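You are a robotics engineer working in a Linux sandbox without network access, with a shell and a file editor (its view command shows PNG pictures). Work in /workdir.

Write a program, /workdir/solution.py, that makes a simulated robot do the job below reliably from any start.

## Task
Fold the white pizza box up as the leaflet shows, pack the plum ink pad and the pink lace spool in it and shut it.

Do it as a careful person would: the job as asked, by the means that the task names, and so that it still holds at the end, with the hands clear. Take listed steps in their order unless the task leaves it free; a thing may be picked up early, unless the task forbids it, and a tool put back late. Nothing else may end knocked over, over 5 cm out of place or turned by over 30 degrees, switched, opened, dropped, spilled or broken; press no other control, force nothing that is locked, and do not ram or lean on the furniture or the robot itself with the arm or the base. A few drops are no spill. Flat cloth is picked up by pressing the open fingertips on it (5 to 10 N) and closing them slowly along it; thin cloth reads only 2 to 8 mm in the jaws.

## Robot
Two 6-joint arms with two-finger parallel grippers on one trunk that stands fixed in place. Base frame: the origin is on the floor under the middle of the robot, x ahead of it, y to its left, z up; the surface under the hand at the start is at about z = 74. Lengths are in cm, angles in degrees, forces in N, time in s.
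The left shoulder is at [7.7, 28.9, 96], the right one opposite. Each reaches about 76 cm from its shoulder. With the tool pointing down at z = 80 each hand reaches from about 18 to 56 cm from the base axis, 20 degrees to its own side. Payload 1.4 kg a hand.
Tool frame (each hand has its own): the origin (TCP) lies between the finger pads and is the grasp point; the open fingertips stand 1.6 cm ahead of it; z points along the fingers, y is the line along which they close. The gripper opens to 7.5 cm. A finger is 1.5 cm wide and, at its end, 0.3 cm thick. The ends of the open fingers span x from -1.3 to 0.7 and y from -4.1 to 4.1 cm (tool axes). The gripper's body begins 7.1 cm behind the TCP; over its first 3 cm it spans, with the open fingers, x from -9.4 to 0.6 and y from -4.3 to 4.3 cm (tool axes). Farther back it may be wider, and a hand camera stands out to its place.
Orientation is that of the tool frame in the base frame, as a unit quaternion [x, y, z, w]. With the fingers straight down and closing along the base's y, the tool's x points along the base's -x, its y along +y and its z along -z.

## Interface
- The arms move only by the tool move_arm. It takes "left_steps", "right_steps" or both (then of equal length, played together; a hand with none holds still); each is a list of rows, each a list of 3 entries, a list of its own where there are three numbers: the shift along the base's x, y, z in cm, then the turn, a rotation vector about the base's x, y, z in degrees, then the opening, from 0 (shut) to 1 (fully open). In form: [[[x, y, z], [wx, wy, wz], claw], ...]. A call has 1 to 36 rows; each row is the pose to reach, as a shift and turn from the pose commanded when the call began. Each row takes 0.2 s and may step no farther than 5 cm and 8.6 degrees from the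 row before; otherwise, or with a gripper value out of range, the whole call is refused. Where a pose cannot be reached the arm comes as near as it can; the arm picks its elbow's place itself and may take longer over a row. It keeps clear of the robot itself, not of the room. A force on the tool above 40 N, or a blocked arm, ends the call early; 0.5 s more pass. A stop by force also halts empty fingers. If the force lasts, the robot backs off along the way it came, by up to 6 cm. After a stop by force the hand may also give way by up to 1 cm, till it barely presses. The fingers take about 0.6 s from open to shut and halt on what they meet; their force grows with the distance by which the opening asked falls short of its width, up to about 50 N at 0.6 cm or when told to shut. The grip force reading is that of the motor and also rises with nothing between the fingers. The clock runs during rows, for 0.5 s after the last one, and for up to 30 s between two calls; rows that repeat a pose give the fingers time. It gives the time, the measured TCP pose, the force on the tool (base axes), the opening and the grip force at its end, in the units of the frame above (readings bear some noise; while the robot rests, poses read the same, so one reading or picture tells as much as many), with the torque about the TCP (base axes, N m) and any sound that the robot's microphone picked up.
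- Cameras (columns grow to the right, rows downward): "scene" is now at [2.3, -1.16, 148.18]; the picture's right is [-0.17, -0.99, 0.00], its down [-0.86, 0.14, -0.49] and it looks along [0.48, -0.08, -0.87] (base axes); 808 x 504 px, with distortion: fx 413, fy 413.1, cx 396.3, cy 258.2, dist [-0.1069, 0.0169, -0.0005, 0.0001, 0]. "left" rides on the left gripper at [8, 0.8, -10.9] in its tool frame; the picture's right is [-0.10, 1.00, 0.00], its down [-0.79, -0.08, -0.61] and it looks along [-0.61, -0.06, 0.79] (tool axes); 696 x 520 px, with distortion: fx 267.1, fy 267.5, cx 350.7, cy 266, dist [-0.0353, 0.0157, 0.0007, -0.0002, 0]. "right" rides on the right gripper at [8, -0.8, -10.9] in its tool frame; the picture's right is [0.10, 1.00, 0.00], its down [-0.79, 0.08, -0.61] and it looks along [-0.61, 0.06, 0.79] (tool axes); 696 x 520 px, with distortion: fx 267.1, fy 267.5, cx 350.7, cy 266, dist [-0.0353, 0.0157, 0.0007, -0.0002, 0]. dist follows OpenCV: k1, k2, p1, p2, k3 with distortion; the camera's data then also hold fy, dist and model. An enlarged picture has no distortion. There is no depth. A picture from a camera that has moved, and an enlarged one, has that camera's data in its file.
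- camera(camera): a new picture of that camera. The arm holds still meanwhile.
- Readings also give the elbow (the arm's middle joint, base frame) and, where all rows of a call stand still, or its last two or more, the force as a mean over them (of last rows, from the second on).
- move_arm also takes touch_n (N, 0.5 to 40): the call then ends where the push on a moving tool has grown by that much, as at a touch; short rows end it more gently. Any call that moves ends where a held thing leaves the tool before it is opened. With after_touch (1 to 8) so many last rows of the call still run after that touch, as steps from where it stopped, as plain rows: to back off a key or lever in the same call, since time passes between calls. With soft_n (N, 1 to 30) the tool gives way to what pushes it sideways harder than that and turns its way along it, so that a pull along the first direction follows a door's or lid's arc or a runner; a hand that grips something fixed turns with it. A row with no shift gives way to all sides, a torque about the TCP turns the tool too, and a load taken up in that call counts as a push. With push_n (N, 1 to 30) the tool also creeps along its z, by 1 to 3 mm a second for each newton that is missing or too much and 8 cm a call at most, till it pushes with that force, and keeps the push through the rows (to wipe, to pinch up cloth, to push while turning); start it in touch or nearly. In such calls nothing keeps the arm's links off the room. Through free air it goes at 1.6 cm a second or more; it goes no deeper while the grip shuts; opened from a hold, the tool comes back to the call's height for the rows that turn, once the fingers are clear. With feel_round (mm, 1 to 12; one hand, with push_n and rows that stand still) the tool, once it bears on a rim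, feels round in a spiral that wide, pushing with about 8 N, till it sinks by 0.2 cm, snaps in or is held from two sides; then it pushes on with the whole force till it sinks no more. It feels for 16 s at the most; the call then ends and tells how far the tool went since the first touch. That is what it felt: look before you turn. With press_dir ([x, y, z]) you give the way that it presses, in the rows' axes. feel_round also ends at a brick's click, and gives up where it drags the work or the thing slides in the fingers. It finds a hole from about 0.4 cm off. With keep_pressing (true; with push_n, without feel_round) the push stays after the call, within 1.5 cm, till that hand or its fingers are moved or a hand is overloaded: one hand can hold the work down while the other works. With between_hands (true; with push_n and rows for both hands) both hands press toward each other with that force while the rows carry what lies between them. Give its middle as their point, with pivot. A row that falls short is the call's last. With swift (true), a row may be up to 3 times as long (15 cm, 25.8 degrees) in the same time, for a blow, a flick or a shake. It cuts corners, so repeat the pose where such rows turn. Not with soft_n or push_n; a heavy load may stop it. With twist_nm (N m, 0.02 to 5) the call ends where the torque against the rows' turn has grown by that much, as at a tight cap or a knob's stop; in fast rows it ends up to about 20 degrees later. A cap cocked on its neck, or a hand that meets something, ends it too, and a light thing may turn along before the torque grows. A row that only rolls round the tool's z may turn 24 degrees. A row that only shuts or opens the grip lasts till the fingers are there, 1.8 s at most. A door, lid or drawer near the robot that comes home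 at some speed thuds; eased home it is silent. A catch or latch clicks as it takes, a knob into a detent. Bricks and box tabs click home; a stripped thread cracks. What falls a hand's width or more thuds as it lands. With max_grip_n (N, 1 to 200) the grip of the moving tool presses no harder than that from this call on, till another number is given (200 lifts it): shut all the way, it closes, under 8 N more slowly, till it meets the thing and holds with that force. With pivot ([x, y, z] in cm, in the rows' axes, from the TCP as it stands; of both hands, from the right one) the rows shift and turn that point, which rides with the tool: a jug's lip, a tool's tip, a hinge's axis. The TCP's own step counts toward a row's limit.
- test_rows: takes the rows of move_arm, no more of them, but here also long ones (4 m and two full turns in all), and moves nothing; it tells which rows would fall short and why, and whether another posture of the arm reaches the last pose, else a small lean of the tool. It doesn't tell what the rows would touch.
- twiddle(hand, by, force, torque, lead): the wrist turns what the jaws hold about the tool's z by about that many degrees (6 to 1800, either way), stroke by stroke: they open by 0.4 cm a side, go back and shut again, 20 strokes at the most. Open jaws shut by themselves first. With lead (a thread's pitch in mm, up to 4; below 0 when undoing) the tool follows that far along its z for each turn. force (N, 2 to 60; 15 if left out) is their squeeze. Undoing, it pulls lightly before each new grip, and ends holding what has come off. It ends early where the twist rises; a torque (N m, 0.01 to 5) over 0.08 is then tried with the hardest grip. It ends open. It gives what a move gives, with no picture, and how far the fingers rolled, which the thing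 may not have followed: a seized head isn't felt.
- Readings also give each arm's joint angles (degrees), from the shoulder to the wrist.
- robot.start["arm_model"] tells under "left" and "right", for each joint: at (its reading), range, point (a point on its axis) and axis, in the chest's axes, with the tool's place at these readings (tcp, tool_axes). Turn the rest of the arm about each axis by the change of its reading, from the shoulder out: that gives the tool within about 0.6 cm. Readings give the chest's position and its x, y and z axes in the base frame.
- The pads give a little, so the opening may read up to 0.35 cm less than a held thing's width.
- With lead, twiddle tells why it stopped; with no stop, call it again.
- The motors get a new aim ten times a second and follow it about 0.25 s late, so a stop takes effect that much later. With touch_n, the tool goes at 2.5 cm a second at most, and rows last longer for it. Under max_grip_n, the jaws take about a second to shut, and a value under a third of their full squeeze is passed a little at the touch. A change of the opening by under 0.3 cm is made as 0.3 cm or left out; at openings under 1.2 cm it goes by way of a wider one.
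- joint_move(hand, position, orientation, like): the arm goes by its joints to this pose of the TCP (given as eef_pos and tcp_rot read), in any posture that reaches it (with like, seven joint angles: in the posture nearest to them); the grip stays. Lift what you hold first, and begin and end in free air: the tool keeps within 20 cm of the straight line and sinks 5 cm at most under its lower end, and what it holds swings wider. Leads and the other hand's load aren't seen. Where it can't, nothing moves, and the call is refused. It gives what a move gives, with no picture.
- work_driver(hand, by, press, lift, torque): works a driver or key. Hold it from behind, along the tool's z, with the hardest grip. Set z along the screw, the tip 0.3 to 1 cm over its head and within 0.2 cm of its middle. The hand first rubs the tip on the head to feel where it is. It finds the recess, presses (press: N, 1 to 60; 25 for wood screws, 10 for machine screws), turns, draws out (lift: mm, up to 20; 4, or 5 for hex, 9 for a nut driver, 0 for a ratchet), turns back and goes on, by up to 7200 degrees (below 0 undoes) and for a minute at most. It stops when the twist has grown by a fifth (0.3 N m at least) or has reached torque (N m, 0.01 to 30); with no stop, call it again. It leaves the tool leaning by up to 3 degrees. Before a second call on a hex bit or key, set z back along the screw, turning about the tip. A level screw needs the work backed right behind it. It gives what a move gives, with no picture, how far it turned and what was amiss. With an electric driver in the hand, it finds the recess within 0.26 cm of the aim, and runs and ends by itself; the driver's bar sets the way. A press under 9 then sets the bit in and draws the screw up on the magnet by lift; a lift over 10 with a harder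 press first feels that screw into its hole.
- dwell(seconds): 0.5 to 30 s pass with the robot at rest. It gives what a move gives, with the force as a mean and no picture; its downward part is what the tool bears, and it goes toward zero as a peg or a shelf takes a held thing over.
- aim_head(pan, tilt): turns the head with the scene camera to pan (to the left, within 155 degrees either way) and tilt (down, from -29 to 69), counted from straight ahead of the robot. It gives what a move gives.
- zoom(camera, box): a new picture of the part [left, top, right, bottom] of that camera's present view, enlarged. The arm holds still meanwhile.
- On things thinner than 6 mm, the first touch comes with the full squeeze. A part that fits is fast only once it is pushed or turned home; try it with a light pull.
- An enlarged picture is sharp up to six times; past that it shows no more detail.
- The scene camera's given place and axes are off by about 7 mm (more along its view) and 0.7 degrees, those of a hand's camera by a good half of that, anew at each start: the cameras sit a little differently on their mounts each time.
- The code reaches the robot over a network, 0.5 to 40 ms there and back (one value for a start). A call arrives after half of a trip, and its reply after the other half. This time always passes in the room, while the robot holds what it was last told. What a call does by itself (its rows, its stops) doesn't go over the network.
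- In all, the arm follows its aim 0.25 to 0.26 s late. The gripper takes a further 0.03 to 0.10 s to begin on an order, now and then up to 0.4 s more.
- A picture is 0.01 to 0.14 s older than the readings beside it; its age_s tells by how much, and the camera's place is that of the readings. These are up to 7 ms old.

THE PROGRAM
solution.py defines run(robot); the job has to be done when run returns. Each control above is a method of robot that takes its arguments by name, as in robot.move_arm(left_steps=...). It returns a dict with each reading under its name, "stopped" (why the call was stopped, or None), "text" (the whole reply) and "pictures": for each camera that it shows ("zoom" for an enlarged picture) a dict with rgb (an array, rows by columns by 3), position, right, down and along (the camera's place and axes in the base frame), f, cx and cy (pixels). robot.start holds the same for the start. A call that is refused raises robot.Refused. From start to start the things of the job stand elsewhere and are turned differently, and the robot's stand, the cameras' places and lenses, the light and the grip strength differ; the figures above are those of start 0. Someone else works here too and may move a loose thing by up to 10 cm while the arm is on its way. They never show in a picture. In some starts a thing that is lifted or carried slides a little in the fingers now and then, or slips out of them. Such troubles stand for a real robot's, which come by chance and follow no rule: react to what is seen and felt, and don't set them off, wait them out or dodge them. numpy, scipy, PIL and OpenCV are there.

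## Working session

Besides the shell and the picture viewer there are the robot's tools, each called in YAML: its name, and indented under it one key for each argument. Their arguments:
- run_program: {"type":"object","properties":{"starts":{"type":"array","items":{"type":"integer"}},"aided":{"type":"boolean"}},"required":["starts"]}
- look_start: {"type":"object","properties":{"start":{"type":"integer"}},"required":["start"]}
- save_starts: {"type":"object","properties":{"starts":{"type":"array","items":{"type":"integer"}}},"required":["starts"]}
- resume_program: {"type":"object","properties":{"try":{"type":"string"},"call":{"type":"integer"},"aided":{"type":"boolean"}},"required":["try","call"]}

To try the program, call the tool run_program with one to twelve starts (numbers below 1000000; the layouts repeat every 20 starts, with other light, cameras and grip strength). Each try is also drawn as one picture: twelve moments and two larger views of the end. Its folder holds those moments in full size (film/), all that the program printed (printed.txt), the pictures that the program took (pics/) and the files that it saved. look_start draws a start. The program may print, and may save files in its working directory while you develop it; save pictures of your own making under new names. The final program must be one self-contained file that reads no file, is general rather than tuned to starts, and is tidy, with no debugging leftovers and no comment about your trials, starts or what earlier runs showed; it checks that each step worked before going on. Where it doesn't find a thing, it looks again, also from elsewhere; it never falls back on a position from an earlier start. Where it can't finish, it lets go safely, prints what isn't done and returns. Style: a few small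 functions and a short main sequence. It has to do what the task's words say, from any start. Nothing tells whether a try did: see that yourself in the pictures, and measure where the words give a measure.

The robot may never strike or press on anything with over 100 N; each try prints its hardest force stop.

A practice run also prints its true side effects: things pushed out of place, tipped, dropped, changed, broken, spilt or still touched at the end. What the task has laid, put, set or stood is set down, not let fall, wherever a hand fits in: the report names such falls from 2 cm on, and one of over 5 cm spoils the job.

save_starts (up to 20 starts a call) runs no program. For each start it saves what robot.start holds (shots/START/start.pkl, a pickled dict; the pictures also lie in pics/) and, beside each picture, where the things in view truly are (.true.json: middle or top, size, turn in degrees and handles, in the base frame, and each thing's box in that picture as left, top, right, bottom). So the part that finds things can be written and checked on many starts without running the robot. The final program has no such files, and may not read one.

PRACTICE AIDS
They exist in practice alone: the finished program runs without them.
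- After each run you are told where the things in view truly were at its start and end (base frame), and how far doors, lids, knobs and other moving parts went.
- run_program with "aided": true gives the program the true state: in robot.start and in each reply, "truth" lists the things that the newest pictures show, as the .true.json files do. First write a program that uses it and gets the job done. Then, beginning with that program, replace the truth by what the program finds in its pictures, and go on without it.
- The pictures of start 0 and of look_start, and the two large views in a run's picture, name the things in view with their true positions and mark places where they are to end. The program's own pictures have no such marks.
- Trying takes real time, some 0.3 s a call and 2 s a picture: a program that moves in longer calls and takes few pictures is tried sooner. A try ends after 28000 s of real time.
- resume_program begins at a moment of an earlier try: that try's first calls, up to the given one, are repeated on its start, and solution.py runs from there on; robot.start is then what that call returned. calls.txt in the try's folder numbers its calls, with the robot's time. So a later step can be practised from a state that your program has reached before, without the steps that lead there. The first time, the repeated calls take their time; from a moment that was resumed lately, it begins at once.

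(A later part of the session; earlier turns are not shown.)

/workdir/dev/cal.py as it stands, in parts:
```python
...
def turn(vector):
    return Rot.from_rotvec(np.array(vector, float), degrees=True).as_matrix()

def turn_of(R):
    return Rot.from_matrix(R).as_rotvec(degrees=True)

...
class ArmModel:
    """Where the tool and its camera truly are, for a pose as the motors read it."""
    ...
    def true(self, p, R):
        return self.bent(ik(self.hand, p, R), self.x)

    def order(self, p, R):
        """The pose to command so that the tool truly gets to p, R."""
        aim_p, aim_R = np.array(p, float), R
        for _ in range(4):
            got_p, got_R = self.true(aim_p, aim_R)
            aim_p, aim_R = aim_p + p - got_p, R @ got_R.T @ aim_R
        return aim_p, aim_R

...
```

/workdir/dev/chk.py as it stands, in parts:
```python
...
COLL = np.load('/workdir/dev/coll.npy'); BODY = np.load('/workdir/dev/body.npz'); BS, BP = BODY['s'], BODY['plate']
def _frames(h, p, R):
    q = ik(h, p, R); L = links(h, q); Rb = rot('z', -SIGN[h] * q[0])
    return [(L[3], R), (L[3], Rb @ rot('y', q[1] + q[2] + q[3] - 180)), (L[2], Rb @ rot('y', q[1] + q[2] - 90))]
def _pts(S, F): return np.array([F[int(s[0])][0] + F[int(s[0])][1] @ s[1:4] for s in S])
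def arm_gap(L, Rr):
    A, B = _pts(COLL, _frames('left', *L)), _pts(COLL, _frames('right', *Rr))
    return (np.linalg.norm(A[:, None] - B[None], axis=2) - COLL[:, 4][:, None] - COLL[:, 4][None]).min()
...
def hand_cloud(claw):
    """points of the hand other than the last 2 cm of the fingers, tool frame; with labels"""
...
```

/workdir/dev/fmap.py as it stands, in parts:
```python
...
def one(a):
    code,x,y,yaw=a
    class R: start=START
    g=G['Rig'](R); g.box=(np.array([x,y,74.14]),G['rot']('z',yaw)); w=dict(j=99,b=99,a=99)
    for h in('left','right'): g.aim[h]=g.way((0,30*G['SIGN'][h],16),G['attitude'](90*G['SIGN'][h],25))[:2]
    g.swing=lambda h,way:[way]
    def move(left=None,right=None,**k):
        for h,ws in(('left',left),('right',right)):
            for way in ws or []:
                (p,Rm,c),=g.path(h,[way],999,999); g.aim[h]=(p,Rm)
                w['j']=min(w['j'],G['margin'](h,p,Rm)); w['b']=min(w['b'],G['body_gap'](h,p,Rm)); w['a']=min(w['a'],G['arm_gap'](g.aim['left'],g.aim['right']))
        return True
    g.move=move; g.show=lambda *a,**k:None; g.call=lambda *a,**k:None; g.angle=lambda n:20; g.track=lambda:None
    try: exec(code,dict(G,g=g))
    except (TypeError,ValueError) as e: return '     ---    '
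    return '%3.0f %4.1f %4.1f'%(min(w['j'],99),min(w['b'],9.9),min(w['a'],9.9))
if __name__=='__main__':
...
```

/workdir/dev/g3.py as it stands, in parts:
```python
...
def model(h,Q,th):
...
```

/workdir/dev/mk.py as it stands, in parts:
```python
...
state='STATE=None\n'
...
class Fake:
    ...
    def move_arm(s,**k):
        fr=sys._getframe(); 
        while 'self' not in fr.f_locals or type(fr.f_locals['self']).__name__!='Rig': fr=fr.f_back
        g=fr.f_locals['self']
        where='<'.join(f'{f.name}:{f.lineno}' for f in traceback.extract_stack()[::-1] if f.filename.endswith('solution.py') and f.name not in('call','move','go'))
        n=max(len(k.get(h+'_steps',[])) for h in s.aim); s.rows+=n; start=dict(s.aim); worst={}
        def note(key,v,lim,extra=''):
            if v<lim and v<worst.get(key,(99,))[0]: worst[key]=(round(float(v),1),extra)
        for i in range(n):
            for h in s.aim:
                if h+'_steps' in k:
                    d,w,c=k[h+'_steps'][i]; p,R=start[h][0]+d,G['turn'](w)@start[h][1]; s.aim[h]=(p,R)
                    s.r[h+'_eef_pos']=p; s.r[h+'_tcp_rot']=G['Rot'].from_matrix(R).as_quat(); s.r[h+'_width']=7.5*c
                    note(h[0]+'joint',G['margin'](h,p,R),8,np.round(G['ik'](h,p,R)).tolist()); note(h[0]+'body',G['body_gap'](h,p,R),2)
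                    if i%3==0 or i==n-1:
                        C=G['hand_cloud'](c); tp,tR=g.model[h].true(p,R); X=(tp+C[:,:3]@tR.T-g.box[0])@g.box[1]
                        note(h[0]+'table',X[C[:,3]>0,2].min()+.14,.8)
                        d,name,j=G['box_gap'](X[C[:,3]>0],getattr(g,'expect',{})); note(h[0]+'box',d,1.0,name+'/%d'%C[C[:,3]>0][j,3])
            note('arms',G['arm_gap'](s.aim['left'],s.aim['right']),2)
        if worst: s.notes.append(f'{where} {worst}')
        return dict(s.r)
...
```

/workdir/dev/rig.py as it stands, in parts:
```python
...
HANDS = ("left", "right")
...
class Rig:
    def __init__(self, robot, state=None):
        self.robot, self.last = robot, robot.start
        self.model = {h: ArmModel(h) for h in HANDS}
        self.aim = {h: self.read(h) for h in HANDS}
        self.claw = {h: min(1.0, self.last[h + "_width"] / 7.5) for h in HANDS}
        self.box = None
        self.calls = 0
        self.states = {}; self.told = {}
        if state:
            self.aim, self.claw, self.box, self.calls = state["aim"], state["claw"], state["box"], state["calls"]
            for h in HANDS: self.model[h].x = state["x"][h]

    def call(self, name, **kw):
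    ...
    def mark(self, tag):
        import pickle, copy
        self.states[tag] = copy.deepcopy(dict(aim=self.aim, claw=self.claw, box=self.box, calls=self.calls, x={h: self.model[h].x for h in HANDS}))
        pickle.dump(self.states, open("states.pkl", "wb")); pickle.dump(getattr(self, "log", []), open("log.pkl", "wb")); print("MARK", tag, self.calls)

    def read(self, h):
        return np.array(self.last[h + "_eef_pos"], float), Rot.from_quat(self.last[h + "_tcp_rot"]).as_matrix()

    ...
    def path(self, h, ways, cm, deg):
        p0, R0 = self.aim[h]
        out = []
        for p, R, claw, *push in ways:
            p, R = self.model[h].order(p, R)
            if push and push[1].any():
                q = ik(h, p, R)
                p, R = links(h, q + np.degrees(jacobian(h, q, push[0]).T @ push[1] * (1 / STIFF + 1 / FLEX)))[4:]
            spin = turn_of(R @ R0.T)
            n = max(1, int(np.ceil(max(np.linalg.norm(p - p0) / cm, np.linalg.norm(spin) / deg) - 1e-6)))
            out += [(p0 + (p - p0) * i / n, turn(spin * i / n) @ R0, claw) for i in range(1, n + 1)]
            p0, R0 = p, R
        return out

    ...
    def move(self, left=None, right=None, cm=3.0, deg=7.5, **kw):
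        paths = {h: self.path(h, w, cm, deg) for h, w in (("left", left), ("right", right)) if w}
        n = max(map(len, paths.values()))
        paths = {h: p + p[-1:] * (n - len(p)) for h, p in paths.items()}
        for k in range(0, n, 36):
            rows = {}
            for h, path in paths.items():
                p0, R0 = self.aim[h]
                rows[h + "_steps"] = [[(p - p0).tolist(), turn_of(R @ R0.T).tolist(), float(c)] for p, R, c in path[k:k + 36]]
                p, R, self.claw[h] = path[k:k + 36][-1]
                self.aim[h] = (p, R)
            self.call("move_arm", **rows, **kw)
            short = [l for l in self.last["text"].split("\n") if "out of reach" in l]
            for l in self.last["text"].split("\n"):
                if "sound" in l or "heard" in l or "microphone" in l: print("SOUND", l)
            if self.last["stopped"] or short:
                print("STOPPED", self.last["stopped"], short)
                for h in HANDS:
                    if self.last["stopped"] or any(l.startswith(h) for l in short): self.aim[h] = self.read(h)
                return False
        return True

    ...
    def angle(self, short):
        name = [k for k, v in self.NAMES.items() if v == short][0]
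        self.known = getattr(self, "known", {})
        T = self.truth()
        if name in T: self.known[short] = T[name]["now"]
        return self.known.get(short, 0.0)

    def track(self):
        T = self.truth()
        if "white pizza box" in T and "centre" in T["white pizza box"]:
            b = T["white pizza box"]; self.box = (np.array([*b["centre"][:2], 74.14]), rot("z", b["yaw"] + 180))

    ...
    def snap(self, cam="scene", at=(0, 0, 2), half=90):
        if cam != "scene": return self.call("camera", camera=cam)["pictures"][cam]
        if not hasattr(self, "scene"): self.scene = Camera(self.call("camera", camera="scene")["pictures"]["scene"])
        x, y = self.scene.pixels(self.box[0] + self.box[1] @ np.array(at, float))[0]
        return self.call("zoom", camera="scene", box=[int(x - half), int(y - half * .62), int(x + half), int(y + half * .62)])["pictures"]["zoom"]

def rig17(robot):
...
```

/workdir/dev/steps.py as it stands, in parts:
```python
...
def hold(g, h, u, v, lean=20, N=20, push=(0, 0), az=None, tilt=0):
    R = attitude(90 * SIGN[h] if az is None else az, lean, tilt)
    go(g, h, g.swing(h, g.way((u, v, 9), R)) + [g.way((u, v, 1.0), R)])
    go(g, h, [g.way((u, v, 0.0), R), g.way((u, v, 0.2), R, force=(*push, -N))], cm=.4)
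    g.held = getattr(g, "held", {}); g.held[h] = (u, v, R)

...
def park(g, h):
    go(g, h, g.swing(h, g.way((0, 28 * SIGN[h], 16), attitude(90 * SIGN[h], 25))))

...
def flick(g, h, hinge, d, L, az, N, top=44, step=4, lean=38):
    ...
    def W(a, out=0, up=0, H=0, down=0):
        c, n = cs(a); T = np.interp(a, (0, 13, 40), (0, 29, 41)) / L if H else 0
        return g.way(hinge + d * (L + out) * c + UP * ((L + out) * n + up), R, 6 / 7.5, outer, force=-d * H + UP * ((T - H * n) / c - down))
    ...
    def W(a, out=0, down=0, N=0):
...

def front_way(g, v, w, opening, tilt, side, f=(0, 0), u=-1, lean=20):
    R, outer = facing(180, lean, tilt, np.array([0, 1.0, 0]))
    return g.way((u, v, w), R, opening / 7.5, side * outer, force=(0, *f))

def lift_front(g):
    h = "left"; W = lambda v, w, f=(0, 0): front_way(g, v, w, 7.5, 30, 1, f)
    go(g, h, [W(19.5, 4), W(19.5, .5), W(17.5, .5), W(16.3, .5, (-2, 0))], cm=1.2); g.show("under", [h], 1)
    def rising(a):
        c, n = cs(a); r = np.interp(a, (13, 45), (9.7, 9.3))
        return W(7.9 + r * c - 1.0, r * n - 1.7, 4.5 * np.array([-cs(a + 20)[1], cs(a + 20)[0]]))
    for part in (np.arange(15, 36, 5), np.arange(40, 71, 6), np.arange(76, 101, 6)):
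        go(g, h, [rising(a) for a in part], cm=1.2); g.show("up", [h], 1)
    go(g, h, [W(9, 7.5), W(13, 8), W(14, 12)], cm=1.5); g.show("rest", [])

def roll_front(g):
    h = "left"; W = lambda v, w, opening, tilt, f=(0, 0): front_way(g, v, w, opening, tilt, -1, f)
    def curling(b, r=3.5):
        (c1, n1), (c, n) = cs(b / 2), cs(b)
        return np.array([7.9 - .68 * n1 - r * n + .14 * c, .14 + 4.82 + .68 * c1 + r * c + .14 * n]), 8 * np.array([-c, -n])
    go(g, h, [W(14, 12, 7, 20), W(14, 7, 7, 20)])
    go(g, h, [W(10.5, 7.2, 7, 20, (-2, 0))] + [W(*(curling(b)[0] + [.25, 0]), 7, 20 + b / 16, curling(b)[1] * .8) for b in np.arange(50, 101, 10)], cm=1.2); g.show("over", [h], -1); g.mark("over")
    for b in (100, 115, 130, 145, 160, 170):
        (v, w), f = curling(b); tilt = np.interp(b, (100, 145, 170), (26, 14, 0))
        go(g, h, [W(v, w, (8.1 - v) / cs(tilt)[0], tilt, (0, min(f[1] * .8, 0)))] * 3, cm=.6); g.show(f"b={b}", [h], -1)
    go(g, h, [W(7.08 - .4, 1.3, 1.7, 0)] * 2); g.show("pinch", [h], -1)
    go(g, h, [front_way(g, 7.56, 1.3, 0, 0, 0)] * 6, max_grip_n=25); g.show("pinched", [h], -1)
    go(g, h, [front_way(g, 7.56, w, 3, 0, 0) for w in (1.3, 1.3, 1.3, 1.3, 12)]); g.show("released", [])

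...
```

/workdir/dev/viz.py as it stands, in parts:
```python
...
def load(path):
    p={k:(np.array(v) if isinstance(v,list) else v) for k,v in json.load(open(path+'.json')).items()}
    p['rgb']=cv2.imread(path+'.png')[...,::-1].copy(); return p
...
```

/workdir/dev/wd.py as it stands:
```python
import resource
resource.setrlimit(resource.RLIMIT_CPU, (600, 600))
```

```bash
cd /workdir; cat > /tmp/c.py <<'EOF'
import sys,pickle,numpy as np
D='/workdir/dev/'
G={'STATE':None}; exec(''.join(open(D+f).read()+'\n' for f in ['kin.py','boxm.py','cal.py','rig.py','chk.py']),G); globals().update(G)
st=pickle.load(open('/workdir/runs/038_start17/states.pkl','rb'))['lifted']; M={h:ArmModel(h) for h in HANDS}
for h in HANDS: M[h].x=st['x'][h]
print(np.round(COLL,1))
for name,aim,r in pickle.load(open('/workdir/runs/038_start17/log.pkl','rb'))[:14]:
    rd={h:(np.array(r[h+'_eef_pos']),Rot.from_quat(r[h+'_tcp_rot']).as_matrix()) for h in HANDS}; T={h:M[h].true(*rd[h]) for h in HANDS}
    A,B=_pts(COLL,_frames('left',*T['left'])),_pts(COLL,_frames('right',*T['right']))
    d=np.linalg.norm(A[:,None]-B[None],axis=2)-COLL[:,4][:,None]-COLL[:,4][None]
    C=hand_cloud(r['left_width']/7.5); X=T['left'][0]+C[:,:3]@T['left'][1].T; e=np.linalg.norm(X[:,None]-B[None],axis=2)-COLL[:,4]
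    print(bool(r['stopped']),'aim %.1f read %.1f true %.1f'%(arm_gap(aim['left'],aim['right']),arm_gap(rd['left'],rd['right']),d.min()),np.unravel_index(d.argmin(),d.shape),'cloud %.1f'%e.min(),C[e.min(1).argmin()],e.min(0).argmin())
EOF
python3 /tmp/c.py | sed 's/np.int64//g'
```

```text
[[  0.    3.8   1.3  19.3   1.1]
 [  0.   -0.3  -2.8  13.3   0.7]
 [  0.   -3.6   5.5  10.2   0.8]
 [  0.   -3.4  -3.2   8.3   1.6]
 [  0.    1.4   3.5  10.1   0.8]
 [  0.    3.1  -3.   10.4   0.2]
 [  0.   13.4   0.9   5.1   0.9]
 [  0.    0.8  -1.8   3.    1.8]
 [  1.    7.7   3.4  -1.7   0.6]
 [  1.    0.2   0.2  -0.    4.3]
 [  1.    5.    0.2   0.6   4.4]
 [  2.    0.6   2.4   0.4   3.6]
 [  2.    0.1  -1.2  -1.1   4.5]
 [  2.   -4.9   0.4  -1.8   4.2]
 [  2.  -13.5   0.2  -1.2   3.9]]
False aim 12.9 read 13.0 true 12.7 ((1), (3)) cloud 9.8 [ 0.5  -6.25 -4.5   0.  ] 2
False aim 10.1 read 11.0 true 10.3 ((1), (3)) cloud 7.8 [-3.26 -4.75 -0.5   0.  ] 3
False aim 4.8 read 5.5 true 6.3 ((1), (8)) cloud 3.7 [-3.26 -4.75 -0.5   0.  ] 3
True aim 1.2 read 4.3 true 4.9 ((1), (8)) cloud 2.3 [-6.2  -6.25 -4.5   0.  ] 8
False aim 10.6 read 10.1 true 10.1 ((1), (8)) cloud 7.6 [-3.26 -4.75 -0.5   0.  ] 8
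False aim 16.6 read 16.0 true 15.3 ((1), (3)) cloud 12.8 [ 0.5  -5.58 -3.5   0.  ] 2
False aim 8.1 read 7.6 true 8.0 ((3), (3)) cloud 4.8 [ 0.5  -5.95 -4.5   0.  ] 2
False aim 6.5 read 7.0 true 7.3 ((3), (3)) cloud 5.4 [ 0.5  -4.83 -4.5   0.  ] 2
False aim 5.9 read 6.5 true 6.6 ((3), (3)) cloud 5.5 [ 0.5 -4.7 -4.5  0. ] 2
False aim 5.3 read 6.1 true 6.1 ((3), (3)) cloud 5.6 [ 0.6 -4.3 -8.   1. ] 2
False aim 4.9 read 5.8 true 5.5 ((3), (3)) cloud 5.3 [ 0.6 -4.3 -8.   1. ] 2
False aim 3.8 read 4.3 true 3.1 ((10), (8)) cloud 4.0 [ 0.6 -4.3 -8.   1. ] 2
False aim 2.8 read 3.1 true 1.5 ((10), (8)) cloud 3.1 [ 0.6 -4.3 -8.   1. ] 2
False aim 2.9 read 3.3 true 1.7 ((10), (8)) cloud 3.3 [ 0.6 -4.3 -8.   1. ] 2
```

```bash
cd /workdir
python3 - <<'EOF'
s=open('/workdir/dev/rig.py').read()
s=s.replace('''        out = []
        for p, R, claw, *push in ways:
            p, R = self.model[h].order(p, R)''','''        out = []
        t0 = self.meant.get(h) or self.model[h].true(p0, R0)
        for p, R, claw, *push in ways:
            t1 = (p, R)
            p, R = self.model[h].order(p, R)''')
s=s.replace('''out += [(p0 + (p - p0) * i / n, turn(spin * i / n) @ R0, claw) for i in range(1, n + 1)]
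            p0, R0 = p, R''','''out += [(p0 + (p - p0) * i / n, turn(spin * i / n) @ R0, claw, (t0[0] + (t1[0] - t0[0]) * i / n, turn(turn_of(t1[1] @ t0[1].T) * i / n) @ t0[1])) for i in range(1, n + 1)]
            p0, R0, t0 = p, R, t1
        self.meant[h] = t0''')
s=s.replace("for p, R, c in path[k:k + 36]]\n                p, R, self.claw[h] = path[k:k + 36][-1]","for p, R, c, _ in path[k:k + 36]]\n                p, R, self.claw[h], _ = path[k:k + 36][-1]; self.truepath[h] = [x[3] for x in path[k:k + 36]]")
s=s.replace("self.told = {}\n","self.told = {}; self.meant = {}; self.truepath = {}\n")
s=s.replace("self.aim[h] = self.read(h)\n                return False","self.aim[h] = self.read(h); self.meant[h] = None\n                return False")
s=s.replace("calls=self.calls, x=","calls=self.calls, meant=self.meant, x=").replace('''            for h in HANDS: self.model[h].x = state["x"][h]''','''            for h in HANDS: self.model[h].x = state["x"][h]
            self.meant = state.get("meant", {})''')
open('/workdir/dev/rig.py','w').write(s)
s=open('/workdir/dev/chk.py').read()
s+='''
def full_gap(L, Rr, cl, cr):
    P = []
    for h, (p, R), c in (('left', L, cl), ('right', Rr, cr)):
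        C = hand_cloud(c); C = C[(C[:, 3] < 3)][::2]
        F = [(p + R @ np.array([x, s * (c * 3.75 + 2.5), -4.5])) for x in (.5, -3, -6, -9.4) for s in (1, -1)]
        P.append((np.vstack([_pts(COLL, _frames(h, p, R)), p + C[:, :3] @ R.T, F]), np.r_[COLL[:, 4], np.zeros(len(C) + 8)]))
    return (np.linalg.norm(P[0][0][:, None] - P[1][0][None], axis=2) - P[0][1][:, None] - P[1][1][None]).min()
'''
open('/workdir/dev/chk.py','w').write(s)
s=open('/workdir/dev/mk.py').read()
s=s.replace("tp,tR=g.model[h].true(p,R); X=","tp,tR=g.truepath[h][i]; X=")
s=s.replace("            note('arms',G['arm_gap'](s.aim['left'],s.aim['right']),2)","""            note('arms',G['arm_gap'](s.aim['left'],s.aim['right']),1.5)
            if i%2==0 or i==n-1:
                T=[g.truepath[h][i] if h+'_steps' in k else g.meant.get(h) or g.model[h].true(*s.aim[h]) for h in('left','right')]
                note('TRUE',G['full_gap'](*T,*[s.r[h+'_width']/7.5 for h in('left','right')]),3)""")
open('/workdir/dev/mk.py','w').write(s)
s=open('/workdir/dev/fmap.py').read()
s=s.replace("(p,Rm,c),=g.path(h,[way],999,999); g.aim[h]=(p,Rm)","(p,Rm,c,_),=g.path(h,[way],999,999); g.aim[h]=(p,Rm); g.claw[h]=c")
s=s.replace("w['a']=min(w['a'],G['arm_gap'](g.aim['left'],g.aim['right']))","w['a']=min(w['a'],G['arm_gap'](g.aim['left'],g.aim['right'])); w['t']=min(w['t'],G['full_gap'](*[g.meant.get(k) or g.aim[k] for k in('left','right')],g.claw['left'],g.claw['right']))")
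s=s.replace("dict(j=99,b=99,a=99)","dict(j=99,b=99,a=99,t=99)").replace("'%3.0f %4.1f %4.1f'%(min(w['j'],99),min(w['b'],9.9),min(w['a'],9.9))","'%3.0f %4.1f %4.1f %4.1f'%(min(w['j'],99),min(w['b'],9.9),min(w['a'],9.9),min(w['t'],9.9))").replace("g.track=lambda:None","g.track=lambda:None; g.mark=lambda t:None")
open('/workdir/dev/fmap.py','w').write(s)
s=open('/workdir/dev/steps.py').read()
s=s.replace("f=(0, 0), u=-1, lean=20):\n","f=(0, 0)):\n    u, lean = getattr(g, 'front', (-1, 20))\n").replace("front_way(g, v, w, 7.5, 30, 1, f)","front_way(g, v, w, 3.5, 30, 1, f)")
s=s.replace("[W(14, 12, 7, 20), W(14, 7, 7, 20)]","[W(18, 12, 5, 20), W(18, 6.5, 5, 20)]").replace("[W(10.5, 7.2, 7, 20, (-2, 0))]","[W(13, 6.5, 5, 20), W(10.5, 7, 5, 20, (-2, 0))]").replace("[W(9, 7.5), W(13, 8), W(14, 12)]","[W(9, 7.5), W(14, 7), W(17, 7), W(18, 12)]")
open('/workdir/dev/steps.py','w').write(s)
EOF
C='lift_front(g); roll_front(g)'
XS='(40,)' YS='(6,)' timeout 500 python3 dev/fmap.py "hold(g,'right',0,-4.5,N=16,lean=25); $C" "hold(g,'right',0,-4,N=16,lean=32); $C" "g.front=(-3,30); hold(g,'right',0,-4,N=16,lean=32); $C" "g.front=(2,5); hold(g,'right',0,-4,N=16,lean=32); $C" "g.front=(-3,30); hold(g,'right',1,-4,N=16,lean=32,tilt=-8); $C" "g.front=(0,10); hold(g,'right',0,-4,N=16,lean=32,tilt=8); $C" "g.front=(0,20); hold(g,'right',0,-3,N=16,lean=38); $C"  | grep -v x=
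```

```text
hold(g,'right',0,-4.5,N=16,lean=25); lift_front(g); roll_front(g)
y=  6  44  8.6  2.0  1.1
hold(g,'right',0,-4,N=16,lean=32); lift_front(g); roll_front(g)
y=  6  44  8.6  4.0  1.9
g.front=(-3,30); hold(g,'right',0,-4,N=16,lean=32); lift_front(g); roll_front(g)
y=  6  27  4.7  5.3  1.9
g.front=(2,5); hold(g,'right',0,-4,N=16,lean=32); lift_front(g); roll_front(g)
y=  6  29  9.9  4.8  2.1
g.front=(-3,30); hold(g,'right',1,-4,N=16,lean=32,tilt=-8); lift_front(g); roll_front(g)
y=  6  27  4.7  4.1  1.7
g.front=(0,10); hold(g,'right',0,-4,N=16,lean=32,tilt=8); lift_front(g); roll_front(g)
y=  6  38  9.9  5.0  2.1
g.front=(0,20); hold(g,'right',0,-3,N=16,lean=38); lift_front(g); roll_front(g)
y=  6  47  9.6  5.1  2.2
```

```bash
cd /workdir; cat > dev/e27.py <<'EOF'
def run(robot):
    g = rig17(robot); g.expect = {"far": 84, "near": 84, **{f"{a} {b} ear": 82 for a in ("far", "near") for b in ("front", "back")}}
    g.front = (-1, 17); g.track()
    hold(g, "right", 0, -4, N=16, push=(0, 4), lean=32); g.track()
    flick(g, "left", (0, 7.9), (0, 1), 10.05, 180, 9, top=30, step=2.5, lean=25)
    g.track(); lift_front(g); g.mark("lifted")
    if g.angle("front") < 25 and g.angle("front") != 15: return
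    g.track(); roll_front(g)
    park(g, "left"); g.snap(half=130); g.mark("rolled")
EOF
timeout 120 python3 dev/mk.py e27.py 037_start17 earsB
```

```text
resume call 79
dry ok, rows 212
lift_front:474<run:524 {'TRUE': (2.2, '')}
roll_front:486<run:526 {'TRUE': (3.0, '')}
roll_front:486<run:526 {'TRUE': (2.7, '')}
roll_front:486<run:526 {'TRUE': (2.9, '')}
roll_front:486<run:526 {'TRUE': (2.2, '')}
roll_front:486<run:526 {'TRUE': (1.9, '')}
roll_front:487<run:526 {'TRUE': (2.2, '')}
roll_front:488<run:526 {'TRUE': (2.2, '')}
roll_front:489<run:526 {'TRUE': (2.0, '')}
```

resume_program:
  try: "037_start17"
  call: 79
  aided: true

```text
start 17: the program ran to its end; ended at 312 s after 26 calls; force stops 0; side effects: none; picture: runs/039_start17/film.png
truly, at the start (base frame, cm): white pizza box middle [36.2, 5.1, 74.1], turned 178.0 degrees; plum ink pad middle [47.3, 34.3, 74.8], turned -69.0 degrees; white pizza box inside top [36.2, 4.9, 74.3], turned 178.0 degrees; pink lace spool middle [47.8, -30.7, 74.9], turned -83.0 degrees; white pizza box wall top middle [36.7, 18.2, 74.1], turned to -0.0 degrees (shut 90.0, open 0.0); white pizza box front wall middle [36.6, 15.4, 74.1], turned to -0.0 degrees (shut 90.0, open 0.0); white pizza box inner wall middle [36.8, 20.9, 74.1], turned to 0.0 degrees (shut 90.0, open 0.0); white pizza box lid middle [35.5, -15.0, 74.1], turned to 0.0 degrees (shut 90.0, open 0.0); white pizza box back wall middle [35.8, -5.2, 74.1], turned to -0.0 degrees (shut 90.0, open 0.0); white pizza box right lid wing middle [25.4, -14.9, 74.1], turned to 0.0 degrees (shut 90.0, open 0.0); white pizza box right back ear middle [24.8, -4.8, 74.1], turned to 0.0 degrees (shut 90.0, open 0.0); white pizza box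 right front ear middle [25.5, 16.0, 74.1], turned to -0.0 degrees (shut 90.0, open 0.0); white pizza box left front ear middle [47.6, 15.2, 74.1], turned to -0.0 degrees (shut 90.0, open 0.0); white pizza box lid flap middle [35.1, -24.3, 74.1], turned to 0.0 degrees (shut 90.0, open 0.0); white pizza box left lid wing middle [45.5, -15.7, 74.1], turned to 0.0 degrees (shut 90.0, open 0.0); white pizza box left back ear middle [46.9, -5.6, 74.1], turned to 0.0 degrees (shut 90.0, open 0.0)
truly, at the end (base frame, cm): white pizza box middle [40.4, 7.8, 74.2], turned 179.0 degrees; plum ink pad middle [47.3, 34.3, 74.8], turned -69.0 degrees; white pizza box inside top [40.4, 7.6, 74.3], turned 179.0 degrees; pink lace spool middle [47.8, -30.7, 74.9], turned -83.0 degrees; white pizza box back wall middle [40.2, -2.5, 74.2], turned to 0.0 degrees (shut 90.0, open 0.0); white pizza box right back ear middle [33.9, 0.0, 76.9], turned to 82.4 degrees (shut 90.0, open 0.0); white pizza box left back ear middle [46.4, -0.3, 76.8], turned to 82.1 degrees (shut 90.0, open 0.0); white pizza box right side middle [31.4, 8.0, 76.5], turned to 81.7 degrees (shut 90.0, open 0.0); white pizza box left side middle [49.3, 7.6, 76.6], turned to 84.8 degrees (shut 90.0, open 0.0); white pizza box right front ear middle [34.5, 15.8, 76.9], turned to 83.2 degrees (shut 90.0, open 0.0); white pizza box left front ear middle [46.5, 15.6, 76.8], turned to 83.2 degrees (shut 90.0, open 0.0); white pizza box inner wall middle [40.6, 16.8, 79.8], turned to 68.4 degrees (shut 90.0, open 0.0); white pizza box front wall middle [40.6, 17.2, 76.0], turned to 51.3 degrees (shut 90.0, open 0.0); white pizza box lid middle [40.0, -12.3, 74.2], turned to -0.1 degrees (shut 90.0, open 0.0); white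 pizza box wall top middle [40.6, 18.8, 78.2], turned to 29.9 degrees (shut 90.0, open 0.0); white pizza box right lid wing middle [29.9, -12.4, 74.2], turned to 0.1 degrees (shut 90.0, open 0.0)
truly, parts that move: white pizza box wall top turns from 90 (shut) to 0 (open) degrees: -0 at the start, -0 to 57.8 on the way, 29.9 at the end; white pizza box front wall turns from 90 (shut) to 0 (open) degrees: -0 at the start, -0 to 91.3 on the way, 51.3 at the end; white pizza box inner wall turns from 90 (shut) to 0 (open) degrees: 0 at the start, 0 to 121.5 on the way, 68.4 at the end; white pizza box lid turns from 90 (shut) to 0 (open) degrees: 0 at the start, -0.2 to 0 on the way, -0.1 at the end; white pizza box back wall turns from 90 (shut) to 0 (open) degrees: -0 at the start, -0.7 to -0 on the way, 0 at the end; white pizza box right lid wing turns from 90 (shut) to 0 (open) degrees: 0 at the start, 0 to 0.1 on the way, 0.1 at the end; white pizza box right back ear turns from 90 (shut) to 0 (open) degrees: 0 at the start, -1.1 to 141.2 on the way, 82.4 at the end; white pizza box right front ear turns from 90 (shut) to 0 (open) degrees: -0 at the start, -1.1 to 141.4 on the way, 83.2 at the end
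pre#84 L[-0.1 17.89 0.08] f[2.4 -8.8 -9.3]|11 w6.1 box[0. 0. -0.] -2 t0 far=85 near=82 fFe=83 nFe=83 fBe=82 nBe=83
N=9 lifted#85 L[-0.24 14.77 5.06] f[1.3 -7.1 -4.1]|7 w6.1 R[-0.07 -3.85 0.35] f[0.3 4.3 -17.8]|20 w0.0 box[0. 0. -0.] -2 t0 top=54 inner=15
rest#86 box[0. 0. -0.] -2 t0 top=23 inner=0
under#87 L[-1.27 15.93 0.47] f[-1. 1. 4.2]|2 w3.5 box[-0. 0.1 -0. ] -2 t0 front=2 top=26 inner=2
up#88 L[-1.09 13.86 3.76] f[-2.6 2.9 9.1]|5 w3.5 box[-0. 0.1 -0. ] -2 t0 front=18 top=38 inner=6
up#89 L[-1.21 9.38 7.21] f[-0.8 -0.4 2.4]|4 w3.5 box[-0. 0.1 -0. ] -2 t0 fFe=85 front=65
up#90 L[-1.36 5.16 7.37] f[-0. -2.5 -0.7]|6 w3.5 box[-0. 0.1 -0. ] -2 t0 far=83 fFe=99 nFe=97 front=91 top=43 inner=8
rest#91 box[-0. 0.1 -0. ] -2 t0 fFe=83 nFe=83 front=44 top=24 inner=2
MARK lifted 91
over#93 L[-1.42 4.59 5.04] f[4. -9.2 -16.9]|16 w7.0 box[0. 0. -0.] -2 t0 fFe=97 nFe=96 front=91 top=34 inner=67
MARK over 93
b=100#94 L[-1.54 4.37 4.35] f[-0.5 1.6 -1.4]|4 w4.7 box[0. 0. -0.] -2 t0 near=84 fFe=90 nFe=90 front=87 top=47
b=115#95 L[-1.49 4.28 3.64] f[-0.2 2. -2.1]|7 w4.3 box[0. 0. -0.] -2 t0 far=85 fFe=94 nFe=94 front=91 inner=73
b=130#96 L[-1.52 4.58 3.03] f[1.1 -0.3 -5.8]|8 w3.6 box[0. 0. -0.] -2 t0 near=85 fFe=92 nFe=92 inner=84
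STOPPED stopped in row 3 (left hand): the held thing left the tool; the commanded pose is now the measured one []
b=145#97 L[-1.55 5.13 2.45] f[0. 0. 0.]|3 w3.0 box[0. 0. -0.] -2 t0 fFe=89 nFe=89 front=88 top=49 inner=96
STOPPED stopped in row 4 (left hand): the held thing left the tool; the commanded pose is now the measured one []
b=160#98 L[-1.49 5.91 1.88] f[0. 0. 0.]|1 w2.1 box[0. 0. -0.] -2 t0 far=87 near=87 top=51 inner=108
STOPPED stopped in row 3 (left hand): the held thing left the tool; the commanded pose is now the measured one []
b=170#99 L[-1.46 6.53 1.63] f[0. 0. 0.]|2 w1.6 box[0. 0. -0.] -2 t0 front=90 top=54 inner=115
pinch#100 L[-1.35 6.69 1.39] f[1.6 -0.5 -3.8]|6 w1.5 box[0. 0. -0.] -2 t0 
pinched#101 L[-1.28 7.21 1.35] f[1.1 -0.5 -2.2]|3 w0.8 box[0.1 0. 0.1] -2 t0 top=58 inner=122
released#102 box[0.3 1.1 0.1] -1 t0 far=85 near=82 fFe=83 nFe=83 front=51 top=30 inner=68
MARK rolled 105
```

```bash
cd /workdir; ls dev; wc -l dev/rig.py dev/steps.py dev/chk.py dev/mk.py dev/kin.py dev/cal.py dev/boxm.py
```

```text
body.npz
boxm.py
build.sh
cal.py
chk.py
coll.npy
e1.py
e10.py
e11.py
e12.py
e13.py
e14.py
e15.py
e16.py
e17.py
e18.py
e19.py
e2.py
e20.py
e21.py
e22.py
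e23.py
e24.py
e25.py
e26.py
e27.py
e3.py
e4.py
e5.py
e6.py
e7.py
e8.py
e9.py
errm.py
flatfit.py
fmap.py
g3.py
kin.py
mk.py
mot.py
rig.py
steps.py
viz.py
wd.py
  155 dev/rig.py
  110 dev/steps.py
   45 dev/chk.py
   53 dev/mk.py
   46 dev/kin.py
  159 dev/cal.py
   38 dev/boxm.py
  606 total
```

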